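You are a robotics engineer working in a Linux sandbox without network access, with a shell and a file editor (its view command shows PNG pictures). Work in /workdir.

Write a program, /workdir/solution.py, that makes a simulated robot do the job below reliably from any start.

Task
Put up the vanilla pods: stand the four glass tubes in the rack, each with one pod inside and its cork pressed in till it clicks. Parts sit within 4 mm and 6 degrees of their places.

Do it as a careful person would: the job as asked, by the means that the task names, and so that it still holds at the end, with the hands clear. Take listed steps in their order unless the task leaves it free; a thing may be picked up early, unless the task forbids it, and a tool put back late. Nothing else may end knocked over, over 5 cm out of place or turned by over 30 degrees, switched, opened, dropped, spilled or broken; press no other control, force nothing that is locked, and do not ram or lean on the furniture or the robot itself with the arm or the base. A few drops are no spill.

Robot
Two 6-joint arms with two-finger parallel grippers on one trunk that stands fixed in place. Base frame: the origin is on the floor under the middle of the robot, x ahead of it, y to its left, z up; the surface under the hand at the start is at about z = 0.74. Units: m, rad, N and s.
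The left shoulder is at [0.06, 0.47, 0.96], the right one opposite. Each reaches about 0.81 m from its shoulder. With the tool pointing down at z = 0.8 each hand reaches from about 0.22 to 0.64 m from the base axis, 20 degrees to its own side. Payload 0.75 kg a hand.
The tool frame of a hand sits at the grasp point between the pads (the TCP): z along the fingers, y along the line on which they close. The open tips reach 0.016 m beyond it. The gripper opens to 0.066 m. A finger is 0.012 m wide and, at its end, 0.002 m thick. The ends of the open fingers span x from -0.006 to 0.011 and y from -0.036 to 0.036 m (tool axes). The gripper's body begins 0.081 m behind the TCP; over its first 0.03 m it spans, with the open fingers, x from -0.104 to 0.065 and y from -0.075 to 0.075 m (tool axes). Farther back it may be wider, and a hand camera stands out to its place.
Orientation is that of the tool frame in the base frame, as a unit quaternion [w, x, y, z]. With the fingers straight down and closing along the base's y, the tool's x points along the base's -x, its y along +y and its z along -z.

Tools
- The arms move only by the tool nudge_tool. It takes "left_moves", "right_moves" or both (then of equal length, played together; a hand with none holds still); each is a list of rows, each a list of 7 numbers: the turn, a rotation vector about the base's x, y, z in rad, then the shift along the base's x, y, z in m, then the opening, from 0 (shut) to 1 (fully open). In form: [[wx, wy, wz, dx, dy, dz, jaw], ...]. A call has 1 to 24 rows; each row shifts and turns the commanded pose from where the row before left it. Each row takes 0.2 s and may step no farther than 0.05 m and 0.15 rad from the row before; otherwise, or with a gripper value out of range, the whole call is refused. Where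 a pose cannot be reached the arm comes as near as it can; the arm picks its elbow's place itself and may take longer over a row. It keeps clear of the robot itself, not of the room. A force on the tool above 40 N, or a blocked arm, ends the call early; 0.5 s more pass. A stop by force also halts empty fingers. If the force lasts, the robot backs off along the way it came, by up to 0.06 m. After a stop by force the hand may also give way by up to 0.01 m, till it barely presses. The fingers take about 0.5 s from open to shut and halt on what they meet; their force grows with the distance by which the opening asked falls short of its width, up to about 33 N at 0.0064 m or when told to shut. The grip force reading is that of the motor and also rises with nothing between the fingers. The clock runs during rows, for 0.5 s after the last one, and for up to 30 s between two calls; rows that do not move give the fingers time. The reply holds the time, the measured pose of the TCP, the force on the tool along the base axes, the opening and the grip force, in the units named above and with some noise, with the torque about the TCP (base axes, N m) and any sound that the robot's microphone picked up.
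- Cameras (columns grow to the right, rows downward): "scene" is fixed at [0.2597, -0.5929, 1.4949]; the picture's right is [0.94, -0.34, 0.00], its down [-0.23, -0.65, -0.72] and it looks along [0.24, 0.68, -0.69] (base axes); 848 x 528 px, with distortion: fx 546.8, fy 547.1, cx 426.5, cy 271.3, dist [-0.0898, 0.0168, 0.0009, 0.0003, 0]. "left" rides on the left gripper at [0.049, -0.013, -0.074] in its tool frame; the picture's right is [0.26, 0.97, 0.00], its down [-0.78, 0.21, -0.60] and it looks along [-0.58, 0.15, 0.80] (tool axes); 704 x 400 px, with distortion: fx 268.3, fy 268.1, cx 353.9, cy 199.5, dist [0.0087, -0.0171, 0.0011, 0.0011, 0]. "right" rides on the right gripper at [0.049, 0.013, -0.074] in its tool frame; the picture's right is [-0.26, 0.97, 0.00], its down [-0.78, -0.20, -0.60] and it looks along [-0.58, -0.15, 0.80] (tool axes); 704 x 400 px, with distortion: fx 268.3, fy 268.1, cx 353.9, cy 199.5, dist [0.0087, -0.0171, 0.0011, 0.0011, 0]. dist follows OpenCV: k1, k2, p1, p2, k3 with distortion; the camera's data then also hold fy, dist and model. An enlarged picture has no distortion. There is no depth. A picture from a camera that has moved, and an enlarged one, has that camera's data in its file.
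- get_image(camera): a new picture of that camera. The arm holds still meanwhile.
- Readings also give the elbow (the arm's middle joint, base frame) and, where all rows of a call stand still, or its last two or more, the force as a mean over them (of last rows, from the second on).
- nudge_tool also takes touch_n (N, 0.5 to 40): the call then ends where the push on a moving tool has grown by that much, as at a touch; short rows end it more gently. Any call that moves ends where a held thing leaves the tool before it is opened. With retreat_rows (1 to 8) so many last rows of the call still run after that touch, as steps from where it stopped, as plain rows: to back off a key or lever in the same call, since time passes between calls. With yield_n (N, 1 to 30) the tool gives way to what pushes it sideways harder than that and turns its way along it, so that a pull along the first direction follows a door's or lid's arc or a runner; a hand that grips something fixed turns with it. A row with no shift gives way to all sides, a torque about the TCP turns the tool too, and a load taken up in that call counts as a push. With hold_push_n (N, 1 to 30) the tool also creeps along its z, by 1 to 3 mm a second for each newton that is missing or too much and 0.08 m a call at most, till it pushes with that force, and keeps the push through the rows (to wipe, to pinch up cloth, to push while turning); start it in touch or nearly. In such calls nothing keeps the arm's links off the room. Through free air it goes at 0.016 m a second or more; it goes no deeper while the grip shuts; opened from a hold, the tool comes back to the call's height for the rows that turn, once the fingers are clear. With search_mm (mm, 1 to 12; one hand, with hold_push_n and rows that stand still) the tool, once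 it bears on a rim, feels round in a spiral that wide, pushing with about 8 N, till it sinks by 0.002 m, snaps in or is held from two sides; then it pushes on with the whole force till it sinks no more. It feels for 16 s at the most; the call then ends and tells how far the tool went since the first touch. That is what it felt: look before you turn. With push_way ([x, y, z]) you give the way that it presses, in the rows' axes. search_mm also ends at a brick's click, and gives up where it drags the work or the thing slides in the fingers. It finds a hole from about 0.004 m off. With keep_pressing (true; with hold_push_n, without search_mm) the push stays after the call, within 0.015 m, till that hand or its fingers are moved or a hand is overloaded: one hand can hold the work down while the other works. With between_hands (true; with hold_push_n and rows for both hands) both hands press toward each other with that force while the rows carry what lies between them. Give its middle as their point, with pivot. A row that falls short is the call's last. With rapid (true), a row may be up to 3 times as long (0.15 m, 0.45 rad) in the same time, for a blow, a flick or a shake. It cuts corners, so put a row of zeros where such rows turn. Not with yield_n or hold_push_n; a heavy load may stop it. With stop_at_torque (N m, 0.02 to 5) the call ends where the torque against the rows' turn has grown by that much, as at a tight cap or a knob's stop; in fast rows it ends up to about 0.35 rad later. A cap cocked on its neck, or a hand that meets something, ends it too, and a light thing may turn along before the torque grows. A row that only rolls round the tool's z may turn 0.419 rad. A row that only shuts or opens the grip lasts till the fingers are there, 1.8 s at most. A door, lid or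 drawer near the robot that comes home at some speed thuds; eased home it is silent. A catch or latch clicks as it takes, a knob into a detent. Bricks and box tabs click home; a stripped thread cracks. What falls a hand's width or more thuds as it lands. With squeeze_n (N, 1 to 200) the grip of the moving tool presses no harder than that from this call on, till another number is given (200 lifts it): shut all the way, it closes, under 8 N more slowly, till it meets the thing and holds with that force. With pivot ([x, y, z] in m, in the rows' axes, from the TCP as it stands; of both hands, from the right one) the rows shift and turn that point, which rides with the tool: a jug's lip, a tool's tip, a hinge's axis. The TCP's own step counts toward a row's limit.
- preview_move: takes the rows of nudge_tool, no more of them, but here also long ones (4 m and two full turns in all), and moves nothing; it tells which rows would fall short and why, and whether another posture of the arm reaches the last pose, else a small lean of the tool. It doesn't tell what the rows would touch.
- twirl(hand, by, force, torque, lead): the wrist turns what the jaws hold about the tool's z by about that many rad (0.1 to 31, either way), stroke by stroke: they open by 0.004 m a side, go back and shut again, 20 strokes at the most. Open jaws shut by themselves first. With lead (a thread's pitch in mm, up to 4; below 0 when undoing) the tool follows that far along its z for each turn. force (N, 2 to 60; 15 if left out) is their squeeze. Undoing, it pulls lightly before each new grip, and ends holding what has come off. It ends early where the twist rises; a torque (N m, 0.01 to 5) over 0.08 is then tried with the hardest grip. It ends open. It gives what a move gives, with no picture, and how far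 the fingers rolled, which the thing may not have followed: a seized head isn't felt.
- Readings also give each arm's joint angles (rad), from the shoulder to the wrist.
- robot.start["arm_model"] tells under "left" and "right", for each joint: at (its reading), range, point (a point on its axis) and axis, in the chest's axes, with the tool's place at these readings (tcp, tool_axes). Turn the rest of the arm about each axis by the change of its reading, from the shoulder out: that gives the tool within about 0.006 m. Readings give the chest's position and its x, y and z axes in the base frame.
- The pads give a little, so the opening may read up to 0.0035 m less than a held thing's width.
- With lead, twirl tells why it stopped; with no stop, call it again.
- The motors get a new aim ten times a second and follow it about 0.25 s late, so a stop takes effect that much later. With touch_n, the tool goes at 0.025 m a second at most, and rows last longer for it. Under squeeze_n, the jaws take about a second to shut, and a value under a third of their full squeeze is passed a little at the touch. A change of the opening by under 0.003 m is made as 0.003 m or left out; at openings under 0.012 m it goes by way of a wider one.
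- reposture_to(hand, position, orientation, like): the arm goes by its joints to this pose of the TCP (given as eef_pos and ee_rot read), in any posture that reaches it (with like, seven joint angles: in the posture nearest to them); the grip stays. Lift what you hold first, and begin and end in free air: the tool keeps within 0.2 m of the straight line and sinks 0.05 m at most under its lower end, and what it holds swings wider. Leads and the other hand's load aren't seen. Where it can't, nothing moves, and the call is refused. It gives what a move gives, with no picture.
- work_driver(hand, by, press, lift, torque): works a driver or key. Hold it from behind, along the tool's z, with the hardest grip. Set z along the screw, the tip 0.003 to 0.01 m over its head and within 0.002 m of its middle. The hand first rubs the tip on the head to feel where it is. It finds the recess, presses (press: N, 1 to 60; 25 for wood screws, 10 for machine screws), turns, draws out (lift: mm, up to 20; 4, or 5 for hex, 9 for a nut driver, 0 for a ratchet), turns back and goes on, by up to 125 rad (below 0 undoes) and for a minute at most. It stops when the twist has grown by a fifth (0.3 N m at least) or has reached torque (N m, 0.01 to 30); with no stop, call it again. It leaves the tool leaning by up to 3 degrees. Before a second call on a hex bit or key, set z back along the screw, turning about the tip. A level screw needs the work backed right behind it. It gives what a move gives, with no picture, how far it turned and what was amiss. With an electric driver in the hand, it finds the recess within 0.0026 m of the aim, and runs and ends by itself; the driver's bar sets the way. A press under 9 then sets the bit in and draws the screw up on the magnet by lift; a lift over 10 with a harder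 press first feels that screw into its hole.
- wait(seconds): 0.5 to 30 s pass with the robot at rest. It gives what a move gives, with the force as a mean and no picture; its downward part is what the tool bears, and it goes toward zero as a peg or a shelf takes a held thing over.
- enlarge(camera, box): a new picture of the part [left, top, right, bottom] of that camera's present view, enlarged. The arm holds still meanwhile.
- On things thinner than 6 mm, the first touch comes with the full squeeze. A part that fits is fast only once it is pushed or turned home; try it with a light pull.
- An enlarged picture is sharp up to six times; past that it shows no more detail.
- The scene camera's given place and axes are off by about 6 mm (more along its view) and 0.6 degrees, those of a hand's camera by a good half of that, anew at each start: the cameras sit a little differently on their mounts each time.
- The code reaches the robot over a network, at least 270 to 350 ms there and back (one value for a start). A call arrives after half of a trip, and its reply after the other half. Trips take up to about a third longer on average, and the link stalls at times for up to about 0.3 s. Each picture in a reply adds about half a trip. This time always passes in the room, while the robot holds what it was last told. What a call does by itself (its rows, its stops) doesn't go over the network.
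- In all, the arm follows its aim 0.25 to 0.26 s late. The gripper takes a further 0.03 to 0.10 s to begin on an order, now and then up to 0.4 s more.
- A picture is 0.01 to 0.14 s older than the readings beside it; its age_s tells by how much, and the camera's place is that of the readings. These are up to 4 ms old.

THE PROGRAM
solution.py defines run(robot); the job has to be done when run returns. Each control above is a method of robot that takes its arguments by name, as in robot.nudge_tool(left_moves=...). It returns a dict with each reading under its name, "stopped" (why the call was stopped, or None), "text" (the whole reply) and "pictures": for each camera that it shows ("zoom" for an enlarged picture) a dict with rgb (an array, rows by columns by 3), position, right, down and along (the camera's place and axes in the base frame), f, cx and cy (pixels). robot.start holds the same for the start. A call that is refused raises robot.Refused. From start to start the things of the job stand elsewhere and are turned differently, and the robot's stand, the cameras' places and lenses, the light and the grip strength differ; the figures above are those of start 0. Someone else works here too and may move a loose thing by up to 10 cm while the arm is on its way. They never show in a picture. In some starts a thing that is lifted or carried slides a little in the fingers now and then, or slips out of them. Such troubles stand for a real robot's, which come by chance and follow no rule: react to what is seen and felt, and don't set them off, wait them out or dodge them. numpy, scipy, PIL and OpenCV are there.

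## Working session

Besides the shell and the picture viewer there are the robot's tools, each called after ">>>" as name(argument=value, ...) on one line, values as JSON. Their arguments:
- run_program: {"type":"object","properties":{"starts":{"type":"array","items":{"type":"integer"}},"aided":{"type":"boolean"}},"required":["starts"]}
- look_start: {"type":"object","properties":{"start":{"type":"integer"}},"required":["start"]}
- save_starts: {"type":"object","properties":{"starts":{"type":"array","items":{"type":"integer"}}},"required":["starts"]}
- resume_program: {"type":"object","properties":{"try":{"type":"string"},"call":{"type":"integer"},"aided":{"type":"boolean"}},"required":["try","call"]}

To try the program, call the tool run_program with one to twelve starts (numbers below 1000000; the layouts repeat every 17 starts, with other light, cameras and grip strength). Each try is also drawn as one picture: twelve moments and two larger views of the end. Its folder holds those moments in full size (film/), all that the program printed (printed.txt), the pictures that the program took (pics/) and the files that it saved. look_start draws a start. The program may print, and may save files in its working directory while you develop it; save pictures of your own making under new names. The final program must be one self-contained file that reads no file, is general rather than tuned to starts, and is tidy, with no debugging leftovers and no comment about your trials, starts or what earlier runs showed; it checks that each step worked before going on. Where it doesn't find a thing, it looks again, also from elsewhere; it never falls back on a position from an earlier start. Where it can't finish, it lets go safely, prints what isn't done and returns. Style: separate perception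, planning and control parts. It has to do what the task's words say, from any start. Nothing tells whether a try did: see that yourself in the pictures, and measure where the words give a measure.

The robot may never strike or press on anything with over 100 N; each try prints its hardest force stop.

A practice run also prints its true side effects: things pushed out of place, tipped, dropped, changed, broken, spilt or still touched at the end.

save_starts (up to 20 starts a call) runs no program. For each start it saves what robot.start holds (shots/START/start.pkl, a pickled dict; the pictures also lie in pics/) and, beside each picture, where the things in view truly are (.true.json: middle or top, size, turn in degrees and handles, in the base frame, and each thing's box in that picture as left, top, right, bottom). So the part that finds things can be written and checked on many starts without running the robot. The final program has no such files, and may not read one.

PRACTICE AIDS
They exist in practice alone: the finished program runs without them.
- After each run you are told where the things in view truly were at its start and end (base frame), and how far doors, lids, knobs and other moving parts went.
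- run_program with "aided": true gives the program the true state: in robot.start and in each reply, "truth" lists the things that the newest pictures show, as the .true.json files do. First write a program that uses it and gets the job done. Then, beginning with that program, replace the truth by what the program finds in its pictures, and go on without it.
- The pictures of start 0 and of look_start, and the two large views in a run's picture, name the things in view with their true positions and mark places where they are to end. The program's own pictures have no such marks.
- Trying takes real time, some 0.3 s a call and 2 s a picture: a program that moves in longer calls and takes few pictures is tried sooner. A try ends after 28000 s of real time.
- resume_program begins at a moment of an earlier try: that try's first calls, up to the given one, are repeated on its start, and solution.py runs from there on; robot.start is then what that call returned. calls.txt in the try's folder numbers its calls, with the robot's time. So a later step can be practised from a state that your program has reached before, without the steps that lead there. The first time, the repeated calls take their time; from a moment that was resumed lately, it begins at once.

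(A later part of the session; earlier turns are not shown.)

```bash
cd /workdir; cat src/b_parts.py; cat dev/sim.py dev/show.py dev/aid.py dev/spy.py dev/rec.py dev/build.sh
```

```text
def flanks(heights, radii):
    """Strokes along both sides of a turned body, in the frame whose x axis faces the eye."""
    ends = np.column_stack([np.zeros(len(heights)), np.broadcast_to(radii, len(heights)), heights])
    side = ends[:-1, None] + np.linspace(0.15, 0.85, 3)[:, None] * np.diff(ends, axis=0)[:, None]
    return np.vstack([side, side[:, ::-1] * [1, -1, 1]])


def arcs(height, radius, count, span=np.pi):
    """Strokes round a circle; the middle of the span faces the eye."""
    angles = span * ((2 * np.arange(count)[:, None] + np.linspace(0.3, 1.7, 3)) / count - 1)
    return np.stack([radius * np.cos(angles), radius * np.sin(angles), np.full_like(angles, height)], -1)


class Outline:
    """The edges of a kind of part as strokes of three points, with weights, and points on its coloured face."""

    SLOPES = np.radians(np.arange(-90, 91, 3))

    def __init__(self, kind, groups, face):
        self.kind = kind
        self.strokes = np.vstack([strokes for strokes, _ in groups])
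        self.weights = np.concatenate([np.full(len(strokes), weight) for strokes, weight in groups])
        self.points = np.vstack([self.strokes.reshape(-1, 3), face.reshape(-1, 3)])
        self.in_sight = np.ones((len(self.SLOPES), len(self.points)), bool)
        if kind == "cork":
            eyes = np.column_stack([np.cos(self.SLOPES), 0 * self.SLOPES, np.sin(self.SLOPES)])
            rays = self.points[:, None] + eyes[:, None, None] * np.arange(0.001, 0.03, 0.001)[:, None]
            self.in_sight = gap(rays, part_solids(kind, np.eye(4))).min(-1) > -0.0012

    def project(self, view, poses):
        """Pixels and depths of the points for each pose, and which of them the view shows."""
        eye = np.einsum("nji,nj->ni", poses[:, :3, :3], view.pose[:3, 3] - poses[:, :3, 3])
        heading, slope = np.arctan2(eye[:, 1], eye[:, 0]), np.arcsin(unit(eye)[:, 2])
        points = carry(poses @ turn(2, heading), self.points)
        if self.kind == "pod":
            bow = POD_BOW * (0.5 - (2 * self.points[:, 2] / LENGTH["pod"]) ** 2)
            points += poses[:, None, :3, 1] * bow[:, None]
        pixels, depth = view.project(points)
        shown = view.shows(pixels, depth) & self.in_sight[np.rint(np.degrees(slope) / 3 + 30).astype(int)]
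        return pixels, depth, shown


def make_outlines():
    pod = np.linspace(-0.068, 0.068, 13)
    tube, radius = LENGTH["tube"] / 2, RADIUS["tube"]
    return {
        "tube": Outline("tube", [(flanks(np.r_[np.linspace(-tube, LABEL[0], 6), LABEL[1], tube], radius), 1.0),
                                 (arcs(LABEL[0], radius, 3, 1.3), 1.0), (arcs(LABEL[1], radius, 3, 1.3), 1.0),
                                 (arcs(-tube, radius, 6), 0.4), (arcs(tube, radius, 6), 0.4)],
                        np.vstack([arcs(z, radius, 2, 1.0) for z in np.linspace(*LABEL, 7)[1::2]])),
        "pod": Outline("pod", [(flanks(pod, np.interp(pod, *POD_PROFILE)), 1.0),
                               (np.array([[[0, y, z] for y in (-0.0007, 0, 0.0007)] for z in pod[[0, -1]]]), 1.5)],
                       np.linspace(-0.065, 0.065, 18)[:, None] * UP),
        "cork": Outline("cork", [(flanks([0.0, 0.012], 0.014), 1.0), (flanks([-0.013, -0.001], [0.0076, 0.009]), 1.0),
                                 (arcs(0.0127, 0.0135, 10), 0.8), (arcs(0.0, 0.014, 10), 0.8),
                                 (arcs(-0.013, 0.0075, 6), 0.7)],
                        np.vstack([arcs(0.013, 0.009, 3), arcs(0.0, 0.0118, 2), arcs(0.0065, 0.014, 2, 1.2)]))}


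def tones(view, blur):
    """The picture as log brightness, red against green and yellow against blue, blurred by about so many pixels."""
    level = max(0, round(2 * np.log2(blur / 0.6)))
    if level not in view.maps:
        logs = np.log(cv2.GaussianBlur(view.rgb.astype(np.float32), (0, 0), 0.6 * 2 ** (level / 2)) + 12)
        view.maps[level] = cv2.transform(logs, np.array([[0.33, 0.33, 0.33], [2, -2, 0], [0.8, 0.8, -1.6]]))
    return view.maps[level]


def part_evidence(view, outline, poses, reach):
    """Edge and colour evidence, from 0 to 1, of each stroke and face point for each pose; and what is shown."""
    pixels, depth, shown = outline.project(view, poses)
    count = len(outline.strokes)
    step = max(0.9, reach * view.focal / max(np.median(depth[0]), 0.05))
    image = tones(view, 0.6 * step)
    strokes = pixels[:, :3 * count].reshape(len(poses), count, 3, 2)
    across = step * unit(strokes[:, :, 2:] - strokes[:, :, :1])[..., ::-1] * [1, -1]
    contrast = np.linalg.norm((view.lookup(image, strokes + across) - view.lookup(image, strokes - across)).mean(2), axis=-1)
    return (contrast / (contrast + 0.12), shown[:, :3 * count].reshape(-1, count, 3).all(2),
            view.lookup(image, pixels[:, 3 * count:]), shown[:, 3 * count:])
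import sys,time,os
sys.path.insert(0,'/workdir/dev')
import truth as TR, pickle
for f in ('a_model','b_see','b_parts','c_plan','d_control','e_job'):
    if os.path.exists(f'/workdir/src/{f}.py'): exec(compile(open(f'/workdir/src/{f}.py').read(),f,'exec'))
np.set_printoptions(precision=4,suppress=True,linewidth=170)
KN={'glass tube':'tube','whole vanilla pod':'pod','cork':'cork'}
def tparts(T):
    out=[]
    for t in T:
        if t['name'] in KN and not any(np.linalg.norm(p.pose[:3,3]-t['centre'])<.003 and p.kind==KN[t['name']] for p in out): out.append(Part(KN[t['name']],axis_pose(t['centre'],TR.axis(t))))
    return out
def tworld(st):
    B=TR.boards(st); w=World({'tube board':B['tube'],'pod board':B['pod'],'rack':B['rack']}); w.loose=tparts(TR.things(st)); return w
def desc(T): 
    z=T[:3,2]; return 'lean %3.0f head %4.0f xup %4.1f ytilt %3.0f'%(np.degrees(np.arccos(-z[2])),np.degrees(np.arctan2(z[1],z[0])),T[2,0],np.degrees(np.arcsin(T[2,1])))
def mkarm(n):
    a=Arm(n); a.mount=twist(np.array({'left':[48.5,-12.9,-74.1,-544,-419,1264],'right':[48.7,13,-74,-448,-583,1759.5]}[n])/1e3); return a
def load(run):
    d=f'/workdir/runs/{run}'; log,notes=pickle.load(open(d+'/log.pkl','rb')); return log,notes
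def picture(run,log,i,name='zoom'):
    import glob
    fs=sorted(glob.glob(f'/workdir/runs/{run}/pics/*_zoom.png')); k=sum(1 for l in log[:i] if l[0]=='enlarge' and not isinstance(l[2],str))
    p=dict(log[i][2]['pictures'][name]); p['rgb']=cv2.imread(fs[k] if name=='zoom' else f'/workdir/runs/{run}/pics/000_{name}.png')[...,::-1]; return p
def j6(r,h): return np.delete(np.array(r[h+'_joint angles']),2)
def getview(run,log,i,arms,scene):
    r=reading(log,i); c=log[i][1]['camera']; bl=[(arms[h],j6(r,h),r[h+'_gripper_width']) for h in SIDES]
    v=View(picture(run,log,i),scene if c=='scene' else arms[c],None if c=='scene' else j6(r,c),bl); v.name=c; v.call=i; v.truth=log[i][2].get('truth'); return v
def sheet(ims,cols,w,name='a'):
    h=int(w*.6); ims=[cv2.resize(np.ascontiguousarray(i[...,::-1]),(w,h),interpolation=cv2.INTER_AREA) for i in ims]; ims+=[ims[0]*0]*(-len(ims)%cols)
    cv2.imwrite(f'/workdir/tmp/{name}.png',np.vstack([np.hstack(ims[i:i+cols]) for i in range(0,len(ims),cols)]))

def reading(log,i):
    while isinstance(log[i][2],str) or 'left_joint angles' not in log[i][2]: i-=1
    return log[i][2]
def commands(log):
    C={}; out=[]
    for name,kw,r in log:
        if name=='reposture_to' and not isinstance(r,str):
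            T=shift(kw['position']); T[:3,:3]=TR.quatR(np.array(kw['orientation'])); C[kw['hand']]=T
        if name=='nudge_tool' and not isinstance(r,str):
            for h in SIDES:
                for row in kw.get(h+'_moves',[]):
                    T=C[h].copy(); T[:3,:3]=Rotation.from_rotvec(row[:3]).as_matrix()@T[:3,:3]; T[:3,3]+=row[3:6]; C[h]=T
        out.append({h:Arm(h).solve(T) for h,T in C.items()})
    return out
def calibrated(run,cal=None):
    log,notes=load(run); arms={n:mkarm(n) for n in SIDES}; sc=Camera()
    ae,sc.errors,F=pickle.load(open(f'/workdir/tmp/cal_{cal or run}.pkl','rb'))
    for n in arms: arms[n].errors=ae[n]
    st=int(run.split('start')[1]); w=tworld(st)
    A=np.array([w.fixtures[n][:2] for n in F]); B=np.array([F[n][:2] for n in F]); a=A-A.mean(0); b=B-B.mean(0)
    yaw=np.arctan2((a[:,0]*b[:,1]-a[:,1]*b[:,0]).sum(),(a*b).sum()); G=flat_pose(*B.mean(0),yaw)@flat_pose(*-A.mean(0),0)
    for p in w.loose: p.pose=G@p.pose
    w.fixtures=F; w.G=G
    return log,arms,sc,w
def crop(v,c,half,n=140,img=None):
    uv,d=v.project(np.array([c])); k=half*v.focal/d[0]/(n/2); M=np.array([[k,0,uv[0,0]-k*n/2],[0,k,uv[0,1]-k*n/2]])
    return cv2.warpAffine(v.rgb if img is None else img,M,(n,n),flags=cv2.INTER_CUBIC|cv2.WARP_INVERSE_MAP),M
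def tiles(ims,cols,name='a'):
    ims=list(ims)+[ims[0]*0]*(-len(ims)%cols); cv2.imwrite(f'/workdir/tmp/{name}.png',np.vstack([np.hstack(ims[i:i+cols]) for i in range(0,len(ims),cols)])[...,::-1])
from sim import *
def cal(run):
    log,notes=load(run); c=[n for n in notes if n[1]=='cal'][0]; arms={n:Arm(n) for n in SIDES}; sc=Camera(); sc.errors=c[3]
    for n in arms: arms[n].errors=c[2][n]; arms[n].mount=c[5][n]
    return log,notes,arms,sc
if __name__=='__main__':
    run=sys.argv[1]; log,notes,arms,sc=cal(run); C=commands(log); a,b=int(sys.argv[2]),int(sys.argv[3])
    for i in range(a,min(b,len(log))):
        name,kw,r=log[i]
        if name=='nudge_tool' and not isinstance(r,str):
            h='left' if 'left_moves' in kw else 'right'; q=j6(r,h); T=arms[h].tool(q)
            extra=[l for l in r['text'].split('\n') if not l.startswith(('t:','left','right','chest'))]
            print(i,'%.0f'%r['t'],h[0],len(kw[h+'_moves']),(T[:3,3]*1e3).round(1),'lag',((C[i][h]-q)*1e3).round().astype(int),'F',np.round(r[h+'_ft_force']).astype(int),'w%.1f'%(r[h+'_gripper_width']*1e3),' '.join(extra)[:90])
        else: print(i,name,kw.get('camera',''))
        for n in notes:
            if n[0]==i and n[1]=='job': print('   >',n[2],n[3])
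            if n[0]==i and n[1]=='settle': print('   settle',n[2],(n[4]*1e3).round(1),(n[5]*1e3).round(1),np.degrees(n[6]).round(1))
def unplain(a,run,log,arms,sc):
    if isinstance(a,tuple) and a[0]=='view': return getview(run,log,a[1],arms,sc)
    if isinstance(a,tuple) and a[0]=='part': return Part(a[1],a[2].copy(),a[3])
    if isinstance(a,tuple) and a[0]=='world': return World({k:v.copy() for k,v in a[1].items()},[Part(p[1],p[2].copy(),p[3]) for p in a[2]],[set(s) for s in a[3]],a[4].copy())
    if isinstance(a,list): return [unplain(b,run,log,arms,sc) for b in a]
    return a
def cases(run,name,kind=None):
    log,notes,arms,sc=cal(run); G=[n[2] for n in notes if n[1]=='G']
    for n in notes:
        if n[1]=='see' and n[2]==name and (kind is None or kind in [x[1] if isinstance(x,tuple) else x for x in n[3] if isinstance(x,(tuple,str))]):
            yield n[0],unplain(n[3],run,log,arms,sc),unplain(n[4],run,log,arms,sc)


# ---- dev: perception replaced by truth
KN={'glass tube':'tube','whole vanilla pod':'pod','cork':'cork'}
def t_axis(t): return Rotation.from_euler('ZX',[t['yaw'],t['tilt']],degrees=True).as_matrix()[:,2]
G=np.eye(4)
def t_all(views):
    out=[]
    for v in views[::-1]:
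        for t in v.truth or []:
            if not any(o['name']==t['name'] and np.linalg.norm(np.subtract(o['centre'],t['centre']))<.004 for o in out): out.append(t)
    return out
def t_parts(views): return [Part(KN[t['name']],G@axis_pose(t['centre'],t_axis(t) if t['tilt']>12 else UP)) for t in t_all(views) if t['name'] in KN]
_calibrate=calibrate
def calibrate(views,fixtures):
    global G
    ok=_calibrate(views,fixtures); T={t['name']:t for t in t_all(views)}; print(list(T))
    names={'rack':'tube rack','tube board':'tube board','pod board':[n for n in T if n not in KN and 'pod' in n][0]}
    A=np.array([T[names[n]]['centre'][:2] for n in fixtures]); B=np.array([fixtures[n][:2] for n in fixtures]); a=A-A.mean(0); b=B-B.mean(0)
    yaw=np.arctan2((a[:,0]*b[:,1]-a[:,1]*b[:,0]).sum(),(a*b).sum()); G=flat_pose(*B.mean(0),yaw)@flat_pose(*-A.mean(0),0)
    print('G',G[:2,3].round(4),round(yaw,4),'resid',((carry(G,np.c_[A,0*A[:,0]])[:,:2]-B)*1e3).round(1).tolist()); REC.note('G',G); return ok
def near(views,part,r):
    P=[p for p in t_parts(views) if p.kind==part.kind and distance(p.pose,part.pose)<r]
    if not P: return None
    p=min(P,key=lambda p:distance(p.pose,part.pose)); a,b=part.pose[:3,2],p.pose[:3,2]; c=np.cross(a,b)
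    T=twist(np.r_[0,0,0,unit(c)*np.arctan2(np.linalg.norm(c),a@b)])@part.pose; T[:3,3]=p.pose[:3,3]; return Part(part.kind,T)
def find_world(views,old):
    w=World(dict(old.fixtures)); t=[t for t in t_all(views) if t['name']=='tube rack'][0]; r=np.r_[carry(G,np.array([t['centre']]))[0,:2],np.radians(t['yaw'])]; r=refit_fixture(views,'rack',r); r[2]=(r[2]-RACK_GOAL[2]+np.pi/2)%np.pi-np.pi/2+RACK_GOAL[2]; w.fixtures['rack']=r
    for p in t_parts(views):
        h=[k for k in range(4) if distance(w.seat(p.kind,k),p.pose)<.012]
        if h: w.filled[h[0]].add(p.kind)
        else: w.loose.append(p)
    for k in range(4):
        if 'pod' in old.filled[k]: w.filled[k].add('pod')
    return w
def refit_part(views,part,world):
    p=near(views,part,.02)
    if p and part.pose[2,2]>.97: p.pose[:3,:3]=part.pose[:3,:3]
    return p
def refit_place(views,world,hole):
    r=refit_fixture(views[:1],'rack',world.fixtures['rack'])
    if r is not None: world.fixtures['rack']=r
    t=near(views,Part('tube',world.seat('tube',hole)),.01)
    if t and 'tube' in world.filled[hole]: world.leans[hole]=(t.pose[:3,3]-world.seat('tube',hole)[:3,3])*[1,1,0]
def refit_held(views,part,tool):
    p=near(views,part,.04)
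    if p: p.pose[:3,:3]=part.pose[:3,:3]
    return p
def is_in_place(views,world,kind,hole):
    p=near(views,Part(kind,world.seat(kind,hole)),.03)
    print('placed',kind,hole,p and ((p.pose[:3,3]-world.seat(kind,hole)[:3,3])*1e3).round(1),p and np.degrees(np.arccos(p.pose[2,2])).round(1)); return True


# ---- dev: notes on every perception call and job step
import copy
_look=Rig.look
def look(self,name,points=None):
    v=_look(self,name,points)
    if v is not None: v.truth=self.readings.get('truth'); v.call=len(REC.log)-1; v.name=name
    return v
Rig.look=look
def plain(a):
    if isinstance(a,View): return ('view',a.call)
    if isinstance(a,Part): return ('part',a.kind,a.pose.copy(),a.score)
    if isinstance(a,World): return ('world',copy.deepcopy(a.fixtures),[plain(p) for p in a.loose],copy.deepcopy(a.filled),a.leans.copy())
    if isinstance(a,Hand): return a.name
    if isinstance(a,(list,tuple)): return [plain(b) for b in a]
    if callable(a): return None
    return copy.deepcopy(a)
def spied(name,f):
    def g(*a,**k):
        before=plain(a); r=f(*a,**k); REC.note('see',name,before,plain(r)); return r
    return g
for _n in ('find_world','refit_part','refit_place','refit_held','is_in_place'): globals()[_n]=spied(_n,globals()[_n])
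def stepped(name,f):
    def g(self,*a,**k):
        REC.note('job',name,[x.name if isinstance(x,Hand) else x for x in a if isinstance(x,(Hand,int,str))],time.process_time())
        if name in('choose','draw_rack','survey'): REC.note('state',name,plain(self.world))
        r=f(self,*a,**k)
        if name=='calibrate': REC.note('cal',{h.name:h.arm.errors.copy() for h in self.hands},self.rig.scene.errors.copy(),copy.deepcopy(self.world.fixtures),{h.name:h.arm.mount for h in self.hands})
        if name in('survey','put_in'): REC.save()
        return r
    return g
for _n in ('calibrate','survey','draw_rack','choose','fetch','lay_down','aim','lower','press','let_go','put_in'):
    if hasattr(Job,_n): setattr(Job,_n,stepped(_n,getattr(Job,_n)))
_settle=Hand.settle
def settle(self,pose,point=np.zeros(3),tolerance=.001):
    n=len(REC.log); e0=(carry(self.pose,point[None])-carry(pose,point[None]))[0]; _settle(self,pose,point,tolerance)
    REC.note('settle',len(REC.log)-n,tolerance,e0,(carry(self.pose,point[None])-carry(pose,point[None]))[0],turn_between(pose,self.pose))
Hand.settle=settle


# ---- dev harness
import pickle,time,traceback
class Recorder:
    def __init__(s,robot): s._r=robot; s.start=robot.start; s.Refused=robot.Refused; s.log=[('start',{},s.strip(robot.start))]; s.notes=[]
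    def strip(s,r):
        r=dict(r)
        if 'pictures' in r: r['pictures']={k:{**{a:b for a,b in p.items() if a!='rgb'},'shape':p['rgb'].shape} for k,p in r['pictures'].items()}
        return r
    def __getattr__(s,name):
        def f(**kw):
            try: r=getattr(s._r,name)(**kw)
            except s.Refused as e: s.log.append((name,kw,str(e))); raise
            s.log.append((name,kw,s.strip(r))); return r
        return f
    def note(s,*a): s.notes.append((len(s.log)-1,)+a)
    def save(s): pickle.dump((s.log,s.notes),open('log.pkl','wb'))
_run=run
def run(robot):
    global REC
    REC=Recorder(robot)
    try: _run(REC)
    except Exception: traceback.print_exc()
    REC.save()
#!/bin/bash
cd /workdir/src; cat a_model.py b_see.py b_parts.py c_plan.py d_control.py $(ls e_job.py 2>/dev/null) > ../solution.py
for f in "$@"; do cat ../dev/$f.py >> ../solution.py; done
python -c "import ast;ast.parse(open('../solution.py').read())"; wc -l ../solution.py
```

```bash
cd /workdir; cat src/c_plan.py
```

```text
# =============================================================================
# Planning: clearance, paths, grasps, viewpoints, the way of the rack
# =============================================================================

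def block(pose, low, high):
    """A solid: inverse pose of its middle, half sizes, and whether it is round."""
    low, high = np.array(low, float), np.array(high, float)
    return inverse(pose @ shift((low + high) / 2)), (high - low) / 2, False


def cylinder(pose, radius, low, high):
    return inverse(pose @ shift((low + high) / 2 * UP)), np.array([radius, (high - low) / 2]), True


def part_solids(kind, pose):
    half = LENGTH[kind] / 2
    if kind == "cork":
        return [cylinder(pose, RADIUS[kind], 0, half), cylinder(pose, PLUG_RADIUS, -half, 0)]
    return [cylinder(pose, RADIUS[kind], -half, half)]


def fixture_solids(name, place):
    pose = flat_pose(*place)
    if name == "rack":
        return [block(pose, (-a, -b, TABLE), (a, b, top))
                for (a, b), top in ((RACK_FOOT_HALF, BOARD_TOP), (RACK_BLOCK_HALF, RACK_TOP))]
    a, b = BOARD_HALF[name]
    solids = [block(pose, (-a, -b, TABLE), (a, b, BOARD_TOP))]
    if name == "tube board":
        return solids + [block(pose, (x - 0.005, -0.11, TABLE), (x + 0.005, 0.11, TABLE + 0.024))
                         for x in (-0.054, 0.054)]
    solids += [block(pose, (x - 0.004, -0.09, TABLE), (x + 0.004, 0.09, TABLE + 0.027))
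               for x in (0.0, 0.07)]
    return solids + [cylinder(pose @ shift([-0.09, y, 0]), 0.0135, TABLE, TABLE + 0.022) for y in HOLES]


def arm_solids(arm, q, opening):
    tool, bones = arm.tool(q), arm.bones(q)
    solids = [block(tool, piece.min(0), piece.max(0)) for piece in hand_pieces(opening)[2:]]
    for side, (near, far) in itertools.product((-1, 1), ((0.016, -0.005), (-0.005, -0.03), (-0.03, -0.078))):
        corners = np.vstack([finger_slice(side, opening, z) for z in (near, far)])
        solids.append(block(tool, corners.min(0), corners.max(0)))
    return solids + [cylinder(axis_pose(a, b - a), 0.045, -0.045, np.linalg.norm(b - a) + 0.035)
                     for a, b in zip(bones, bones[1:])]


def world_solids(world, without=()):
    """The room, the fixtures and the parts, but for the parts and fixture names left out."""
    room = np.eye(4)
    solids = [block(room, (-2, -2, -1), (2, 2, TABLE)),       # table
              block(room, (-2, -2, -1), (0.20, 2, 0.835)),    # the robot's stand
              block(room, (0.765, -0.2, -1), (2, 0.4, 1.03)),  # leaflet
              block(room, (0.85, -2, -1), (2, 2, 3)),          # window
              block(room, (-2, 0.71, -1), (2, 2, 3))]          # wall
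    for name, place in world.fixtures.items():
        if name not in without:
            solids += fixture_solids(name, place)
    for part in world.loose:
        if part not in without:
            solids += part_solids(part.kind, part.pose)
    for hole, kinds in enumerate(world.filled):
        for kind in kinds - {"pod"}:
            solids += part_solids(kind, world.seat(kind, hole))
    return solids


def gap(points, solids):
    """Signed distance from each point to the nearest solid."""
    flat = points.reshape(-1, 3).astype(np.float32).T
    nearest = np.full(flat.shape[1], 1.0, np.float32)
    for pose, half, is_round in solids:
        local = np.abs(pose[:3, :3].astype(np.float32) @ flat + pose[:3, 3:].astype(np.float32))
        if is_round:
            local = np.stack([np.sqrt(local[0] ** 2 + local[1] ** 2), local[2]])
        local -= half[:, None].astype(np.float32)
        outside = np.sqrt((np.maximum(local, 0) ** 2).sum(0))
        np.minimum(nearest, outside + np.minimum(local.max(0), 0), out=nearest)
    return nearest.reshape(points.shape[:-1])


def clearance(arm, q, opening, solids, held=None):
    """Least room left round the arm in each posture; far from the fingertips more is asked for."""
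    points = np.vstack(hand_pieces(opening))
    padding = np.clip(-0.1 * points[:, 2], 0, 0.008)
    bulk = points[:, 2] < -0.07
    tool, bones = arm.tool(q), arm.bones(q)
    hand = carry(tool, points)
    room = (gap(hand, solids) - padding).min(-1)
    share = np.linspace(0, 1, 8)[:, None]
    forearm = bones[..., 1:2, :] * (1 - share) + bones[..., 2:, :] * share
    room = np.minimum(room, gap(forearm, solids).min(-1) - 0.045)
    own = np.linalg.norm(hand[..., bulk, None, :] - forearm[..., None, 2:6, :], axis=-1).min((-1, -2))
    room = np.where(own < 0.05, np.minimum(room, own - 0.05), room)
    if held is not None:
        half, radius = LENGTH[held.kind] / 2, RADIUS[held.kind]
        spine = np.linspace(radius - half, half - radius, 12)[:, None] * UP
        room = np.minimum(room, gap(carry(tool @ held.pose, spine), solids).min(-1) - radius)
    return room


def joint_line(a, b, step=0.05):
    return np.linspace(a, b, int(np.abs(b - a).max() / step) + 2)


def tool_line(arm, start, goal, step=0.005):
    """Postures that take the tool straight from one pose to another."""
    spin = turn_between(start, goal)
    count = int(max(distance(start, goal) / step, np.linalg.norm(spin) / 0.06)) + 2
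    share = np.linspace(0, 1, count)[:, None]
    poses = twist(share * np.r_[0, 0, 0, spin]) @ start
    poses[:, :3, 3] = start[:3, 3] + share * (goal[:3, 3] - start[:3, 3])
    return arm.solve(poses)


def plan_path(arm, start, goal, opening, solids, held=None):
    """Corner postures of a free path, or None. It keeps 3 cm off things except near its ends."""
    ends = np.array([start, goal])
    end_room = clearance(arm, ends, opening, solids, held)
    end_points = arm.tool(ends)[:, :3, 3]

    def is_free(a, b):
        line = joint_line(a, b)
        away = np.linalg.norm(arm.tool(line)[:, None, :3, 3] - end_points, axis=-1)
        needed = np.minimum(0.03, (end_room - 0.003 + 0.15 * away).min(-1))
        return all((clearance(arm, line[k::4], opening, solids, held) >= needed[k::4]).all()
                   for k in (2, 0, 1, 3) if k < len(line))

    if is_free(start, goal):
        return [goal]
    random = np.random.default_rng(0)
    between = start + random.choice([0, 0, 0.3, 0.5, 0.7, 1, 1], (400, 1)) * (goal - start)
    offsets = random.normal(0, 0.05, (400, 3)) + random.uniform(0.02, 0.2, (400, 1)) * UP
    vias = np.vstack([arm.solve(shift(offsets) @ arm.tool(between)),
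                      between + random.normal(0, 0.3, (400, 6))])
    vias = vias[joint_margin(vias) > 0]
    vias = vias[clearance(arm, vias, opening, solids, held) > 0.035]
    weights = np.array([3, 3, 2, 1, 1, 0.5])
    length = sum(np.linalg.norm((vias - end) * weights, axis=1) for end in ends)
    from_start, to_goal = [], []
    for via in vias[np.argsort(length)][:120]:
        first, second = is_free(start, via), is_free(via, goal)
        if first and second:
            return [via, goal]
        pairs = [(via, b) for b in to_goal[:3]] if first else [(a, via) for a in from_start[:3] if second]
        for a, b in pairs:
            if is_free(a, b):
                return [a, b, goal]
        from_start += [via] * first
        to_goal += [via] * second
    return None


@dataclass(frozen=True)
class Handling:
    """How a kind of part is taken and put in place."""
    heights: tuple     # places along its axis where it may be gripped, the best first
    angles: tuple      # degrees between the fingers and the part's downward direction
    best_angle: float
    depth: float       # how far beyond the TCP its axis is held
    opening: float     # of the fingers, to take it and to let it go
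    squeeze: float
    release: float     # height of its middle when it is let go; None: with the fingers at the mouth
    entry: float       # height of its middle when it is about to enter


HANDLING = {
    "tube": Handling((0.02, 0.03, 0.005), tuple(range(65, 120, 5)), 90, 0.005, 0.042, 20,
                     SEAT["tube"], RACK_TOP + LENGTH["tube"] / 2),
    "pod": Handling((0.05, 0.018, -0.005), tuple(range(50, 131, 5)), 80, 0.009, 0.024, 8,
                    None, MOUTH + LENGTH["pod"] / 2),
    "cork": Handling((0.0065,), tuple(range(0, 153, 8)), 20, 0.007, 0.044, 30,
                     MOUTH, MOUTH + LENGTH["cork"] / 2)}
HOVER = 0.015    # gap under a part that waits above its place
STANDOFF = 0.06  # from where the open hand goes straight to a part


def grip_pose(kind, height, angle, flip):
    """Tool poses in the frame of a part that they grip across its axis."""
    return (shift(np.multiply.outer(height, UP)) @ turn(1, np.pi - np.radians(angle))
            @ turn(2, np.pi * flip) @ shift([-PAD_X, 0, -HANDLING[kind].depth]))


def station_cost(arm, tools, stages):
    """Cost of working at each tool pose; infinite where it cannot be done.

    A stage is (world shift, shift along the fingers, opening, solids, held part, room wanted).
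    """
    cost = np.zeros(len(tools))
    postures = [arm.solve(shift(lift) @ tools @ shift(advance * UP)) for lift, advance, *_ in stages]
    for q in postures:
        margin = joint_margin(q)
        jump = np.abs(q - postures[0]).max(-1)
        cost = np.maximum(cost, np.where((margin > 0) & (jump < 1.2), np.exp(-np.abs(margin) / 0.15), np.inf))
    for q, (_, _, opening, solids, held, wanted) in zip(postures, stages):
        live = np.isfinite(cost)
        if live.any():
            carried = held and Part(held.kind, np.broadcast_to(held.pose, tools.shape)[live])
            room = clearance(arm, q[live], opening, solids, carried)
            cost[live] += np.where(room > 0, 2 * np.maximum(0, 1 - room / wanted) ** 2, np.inf)
    return cost


def pick_cost(arm, tools, kind, solids):
    opening, none = HANDLING[kind].opening, np.zeros(3)
    return station_cost(arm, tools, [
        (none, 0, opening, solids, None, 0.006), (none, -0.02, opening, solids, None, 0.006),
        (none, -STANDOFF, opening, solids, None, 0.015), (0.06 * UP, 0, opening, solids, None, 0.015)])


def release_height(kind, in_hand):
    """Height of a part's middle when it is let go in its place."""
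    if HANDLING[kind].release is not None:
        return np.full(in_hand.shape[:-2], HANDLING[kind].release)
    tips = carry(inverse(in_hand), finger_slice(1, 0, 0.016))
    roots = carry(inverse(in_hand), finger_slice(1, 0, -0.022))
    return MOUTH + 0.006 - np.minimum(tips[..., 2], roots[..., 2]).min(-1)


def place_poses(world, kind, hole, in_hand, spin):
    """Tool poses that hold a part where it is let go, turned about the vertical by the spins."""
    x, y, _ = world.seat(kind, hole)[:3, 3]
    return shift(np.multiply.outer(release_height(kind, in_hand), UP)) @ flat_pose(x, y, spin) @ inverse(in_hand)


def place_cost(arm, tools, held, solids):
    handling, none = HANDLING[held.kind], np.zeros(3)
    rise = np.multiply.outer(handling.entry + HOVER - release_height(held.kind, held.pose), UP)
    width = 2 * RADIUS[held.kind]
    return station_cost(arm, tools, [
        (none, 0, width + 0.012, solids, None, 0.008), (none, -0.025, width + 0.012, solids, None, 0.008),
        (none, -STANDOFF, width + 0.012, solids, None, 0.015), (rise, 0, width, solids, held, 0.012)])


SPINS = np.radians(np.arange(0, 360, 7.5))


def grips_for(kind):
    """Candidate grips, as tool poses in the part's frame, and what each one costs."""
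    handling = HANDLING[kind]
    rank, angle, flip = grid(range(len(handling.heights)), handling.angles, (0, 1))
    cost = 0.5 * rank + ((angle - handling.best_angle) / (25 if kind == "tube" else 70)) ** 2
    return grip_pose(kind, np.array(handling.heights)[rank], angle, flip), cost


def best_picks(arm, part, grips, solids):
    """For each grip, the best tool pose that takes the part with it, and its cost."""
    tools = part.pose @ turn(2, SPINS) @ grips[:, None]
    cost = pick_cost(arm, tools.reshape(-1, 4, 4), part.kind, solids).reshape(tools.shape[:2])
    cost += 6 * tools[..., 2, 1] ** 2
    return tools[np.arange(len(grips)), cost.argmin(1)], cost.min(1)


def best_places(arm, world, kind, hole, in_hand, solids):
    """For each pose in the hand, the best tool pose that puts the part in place, and its cost."""
    held = np.repeat(in_hand, len(SPINS), 0)
    tools = place_poses(world, kind, hole, held, np.tile(SPINS, len(in_hand)))
    cost = place_cost(arm, tools, Part(kind, held), solids).reshape(len(in_hand), -1)
    return tools.reshape(cost.shape + (4, 4))[np.arange(len(in_hand)), cost.argmin(1)], cost.min(1)


def plan_transfer(arm, world, part, hole):
    """Cost and pick pose of the best way to bring a loose part straight to its place."""
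    grips, cost = grips_for(part.kind)
    picks, picking = best_picks(arm, part, grips, world_solids(world, [part]))
    cost = cost + picking
    live = np.isfinite(cost)
    if live.any():
        cost[live] += best_places(arm, world, part.kind, hole, inverse(grips[live]),
                                  world_solids(world, [part]))[1]
    return cost.min(), picks[cost.argmin()]


def lying_poses(kind):
    """Poses in which a part may be laid on the free table, and the grip's turns about its axis."""
    x, y, heading = grid((0.28, 0.34, 0.40), (-0.42, -0.33, -0.24, 0.30, 0.42), SPINS[::4])
    return shift((TABLE + RADIUS[kind] + 0.001) * UP) @ flat_pose(x, y, heading) @ turn(1, np.pi / 2)


def level_grips(arm, poses, kind, grips, solids):
    """Tool poses [pose, grip] that hold lying parts from above, and their costs."""
    tools = poses[:, None] @ turn(2, np.array([0, np.pi]))[:, None, None] @ grips
    tools = np.where((tools[0, ..., 2, 2] < tools[1, ..., 2, 2])[..., None, None], tools[0], tools[1])
    return tools, pick_cost(arm, tools.reshape(-1, 4, 4), kind, solids).reshape(tools.shape[:2])


def plan_laying(arm, world, kind, grips, hole):
    """For each grip, the tool pose and cost of laying a part down where it is easy to bring to its hole."""
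    solids = world_solids(world)
    poses = lying_poses(kind)
    spine = np.linspace(-0.5, 0.5, 5)[:, None] * LENGTH[kind] * UP
    poses = poses[gap(carry(poses, spine), solids[1:]).min(-1) > RADIUS[kind] + 0.025]
    tools, cost = level_grips(arm, poses, kind, grips, solids)
    later, onward = grips_for(kind)
    onward = onward + best_places(arm, world, kind, hole, inverse(later), solids)[1]
    live = np.isfinite(onward)
    onward = (level_grips(arm, poses, kind, later[live], solids)[1] + onward[live]).min(1, initial=8.0)
    cost += onward[:, None]
    return tools[cost.argmin(0), np.arange(len(grips))], cost.min(0)


def plan_relay(arm, world, part, hole):
    """Cost and pick pose of the best way to lay an awkward part down anew."""
    grips = grips_for(part.kind)[0]
    picks, cost = best_picks(arm, part, grips, world_solids(world, [part]))
    live = np.isfinite(cost)
    if live.any():
        cost[live] += plan_laying(arm, world, part.kind, grips[live], hole)[1]
    return cost.min(), picks[cost.argmin()]


RACK_GOAL = np.array([0.385, 0.025, -0.22])  # where both hands reach over all holes
RACK_SLACK = np.array([0.03, 0.04, 0.28])
RACK_GYRATION = 0.059


def rack_offset(places):
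    """How far the rack is from its goal; up to one is near enough."""
    offset = places - RACK_GOAL
    offset[..., 2] = (offset[..., 2] + np.pi / 2) % np.pi - np.pi / 2
    return np.linalg.norm(offset / RACK_SLACK, axis=-1)


def trail(place, handles, paths, steering):
    """Places of the rack as a point of its long axis is drawn along each path and steered by so many rad a metre."""
    yaws = [np.full(len(paths), place[2])]
    for step in np.diff(paths, axis=1).transpose(1, 2, 0):
        across = step[1] * np.cos(yaws[-1]) - step[0] * np.sin(yaws[-1])
        yaws.append(yaws[-1] + across * handles / (handles ** 2 + RACK_GYRATION ** 2) + steering * np.hypot(*step))
    yaws = np.array(yaws).T
    return np.dstack([paths - handles[:, None, None] * np.dstack([np.cos(yaws), np.sin(yaws)]), yaws])


def drag_routes(world, count=16000):
    """Handles, rack places and costs of ways to slide the rack toward its goal, the best first."""
    random, place = np.random.default_rng(0), world.fixtures["rack"]
    kinds = np.column_stack(grid([-0.092, -0.06, -0.03, 0.0, 0.03, 0.06, 0.092], [0.5, 1.0]))
    group = random.integers(len(kinds), size=count)
    handles, extent = kinds[group].T
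    start = place[:2] + np.outer(handles, [np.cos(place[2]), np.sin(place[2])])
    goal = RACK_GOAL[:2] + np.outer(handles * random.choice([-1, 1], count), [1, RACK_GOAL[2]])
    end = start + extent[:, None] * (goal - start) + random.normal(0, 0.025, (count, 2))
    bend = (start + end) / 2 + random.normal(0, 0.25, (count, 2)) * np.linalg.norm(end - start, axis=1)[:, None]
    share = np.linspace(0, 1, 13)[:, None]
    paths = (1 - share) ** 2 * start[:, None] + 2 * share * (1 - share) * bend[:, None] + share ** 2 * end[:, None]
    steering = random.uniform(-4, 4, count)
    places = trail(place, handles, paths, steering)
    length = np.linalg.norm(np.diff(paths, axis=1), axis=2).sum(1)
    cost = (rack_offset(places[:, -1]) ** 2 + 2 * length + 0.3 * np.abs(np.diff(places[..., 2])).sum(1)
            + 0.03 * steering ** 2)

    def leading(number):
        return np.concatenate([np.argsort(np.where(group == k, cost, np.inf))[:number] for k in range(len(kinds))])

    live = leading(200)
    cost[np.setdiff1d(np.arange(count), live)] = np.inf
    outline = carry(flat_pose(*places[live].transpose(2, 0, 1)), rectangle_edges(RACK_FOOT_HALF, TABLE + 0.006, 7)[0])
    fixed = world_solids(World(world.fixtures), ["rack"])[1:]
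    parts = [solid for part in world.loose for solid in part_solids(part.kind, part.pose)]
    for solids, weight in ((fixed, 10.0), (parts, 0.5)):
        room = gap(outline, solids).min(-1)
        cost[live] += weight * np.clip((np.minimum(room[:, :1], 0.015) - room) / 0.015, 0, 2).max(1) ** 2
    return [(handles[k], places[k], cost[k]) for k in sorted(leading(6), key=cost.__getitem__)]


def plan_drag(arms, world):
    """Arm, rack places and tool poses that slide the rack nearer, gripped across its block; or None."""
    lean, flip = grid(np.radians(np.arange(-70, 71, 10)), (0, np.pi))
    best, lowest = None, rack_offset(world.fixtures["rack"]) ** 2 + 0.5
    around = world_solids(World(world.fixtures, world.loose), ["rack"])
    own = world_solids(World({"rack": world.fixtures["rack"]}, [], world.filled))
    for (handle, places, cost), arm in itertools.product(drag_routes(world), arms):
        if cost > lowest:
            break
        grips = (shift([handle, 0, RACK_TOP - 0.014]) @ turn(1, np.pi - lean) @ turn(2, flip)
                 @ shift([-PAD_X, 0, -0.008]))
        tools = flat_pose(*places.T) @ grips[:, None]
        q = arm.solve(np.concatenate([tools, tools[:, [0, -1]] @ shift(-STANDOFF * UP)], 1))
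        margin = joint_margin(q).min(1)
        total = cost + 0.3 * lean ** 2 + np.exp(-np.abs(margin) / 0.1)
        total[(margin < 0.04) | (np.abs(np.diff(q[:, :-2], axis=1)).max((1, 2)) > 0.5)] = np.inf
        for k in np.argsort(total)[:4]:
            if (total[k] < lowest and clearance(arm, q[k], FULL_OPENING, around).min() > 0.008
                    and clearance(arm, q[k, [0, -2]], FULL_OPENING, own).min() > -0.003):
                best, lowest = (arm, places, tools[k]), total[k]
    return best


def sight(eye, points, solids):
    """Share of the points that are in plain sight of each eye [..., 3]."""
    way = eye[..., None, :] - points
    steps = np.minimum(0.022 + 0.012 * np.arange(24) * (1 + np.arange(24) / 16),
                       np.linalg.norm(way, axis=-1, keepdims=True))
    rays = points[:, None] + unit(way)[..., None, :] * steps[..., None]
    return (gap(rays, solids).min(-1) > 0.002).mean(-1)


def plan_view(arm, q, points, solids, eye):
    """Posture, near q, in which a hand's camera sees the points across the line of sight of another eye."""
    middle = points.mean(0)
    reach, heading, slope, roll = grid((0.15, 0.2, 0.26), SPINS[::2], np.radians([10, 25, 40, 55]), SPINS[::8])
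    gaze = shift(middle) @ turn(2, heading) @ turn(1, np.pi / 2 + slope) @ turn(2, roll) @ shift(-np.outer(reach, UP))
    postures = np.vstack([q, arm.solve(gaze @ turn(1, 0.24) @ shift(-arm.mount[:3, 3]))])
    tools = arm.tool(postures)
    eyes = (tools @ arm.mount)[:, :3, 3]
    way = unit(middle - eyes)
    ahead = np.einsum("nji,nj->ni", tools[:, :3, :3], way)
    cost = (4 * np.linalg.norm(middle - eyes, axis=1) + 2 * (way @ unit(middle - eye)) ** 2 + way[:, 2] ** 2
            + 0.25 * np.minimum(np.abs(postures - q).max(1), 2))
    usable = (joint_margin(postures) > 0.05) & (np.abs(ahead - [-0.24, 0, 0.95]) < [0.12, 0.35, 1]).all(1)
    live = np.flatnonzero(usable)
    live = live[clearance(arm, postures[live], 0.0, solids) > 0.035]
    cost[live] += 4 * (1 - sight(eyes[live], points, solids))
    live = live[np.argsort(cost[live])][:25]
    hiding = [4 * (1 - sight(eye, points, arm_solids(arm, postures[k], 0.0))) for k in live]
    return postures[live[np.argsort(cost[live] + hiding)]]


WORK_AREA = box_points(np.linspace(0.25, 0.73, 7), np.linspace(-0.46, 0.62, 13), [TABLE])


def plan_rest(arm, eye):
    """A folded posture that hides little of the table from the eye."""
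    postures = np.radians([[yaw, -45, 132, 0, 72, 0] for yaw in (0, 25, -20, 50, -45, -75)])
    postures = postures[clearance(arm, postures, FULL_OPENING, world_solids(World())) > 0.02]
    seen = [sight(eye, WORK_AREA, arm_solids(arm, q, FULL_OPENING)) for q in postures]
    return postures[np.argmax(np.array(seen) - 0.01 * np.abs(postures[:, 0]))]


# Postures, in degrees, from which each hand's camera sees the boards and the rack in varied ways.
CALIBRATION_POSTURES = {
    "left": [[-19, -14, 146, 90, 33, 60], [3, 53, 40, 38, 86, 156], [7, 32, 79, 49, 66, 141],
             [47, 33, 81, -37, 56, 69], [44, 4, 128, -63, 29, 86], [22, 46, 48, -14, 101, -17],
             [15, 44, 67, 54, 77, -53], [37, 43, 48, -13, 84, -158], [65, 36, 80, -57, 76, -115],
             [63, 20, 95, -63, 48, -112]],
    "right": [[-10, -11, 140, 60, 47, -74], [27, 49, 51, 33, 70, -160], [43, 1, 105, -21, 38, -141],
              [60, 51, 33, -36, 80, -146], [50, 37, 49, -35, 86, -163], [72, 43, 58, -59, 76, -100],
              [28, 55, 46, 59, 63, 48], [12, 48, 57, 64, 77, 99], [76, 48, 55, -46, 68, 87],
              [60, 17, 112, -64, 39, 93]]}
```

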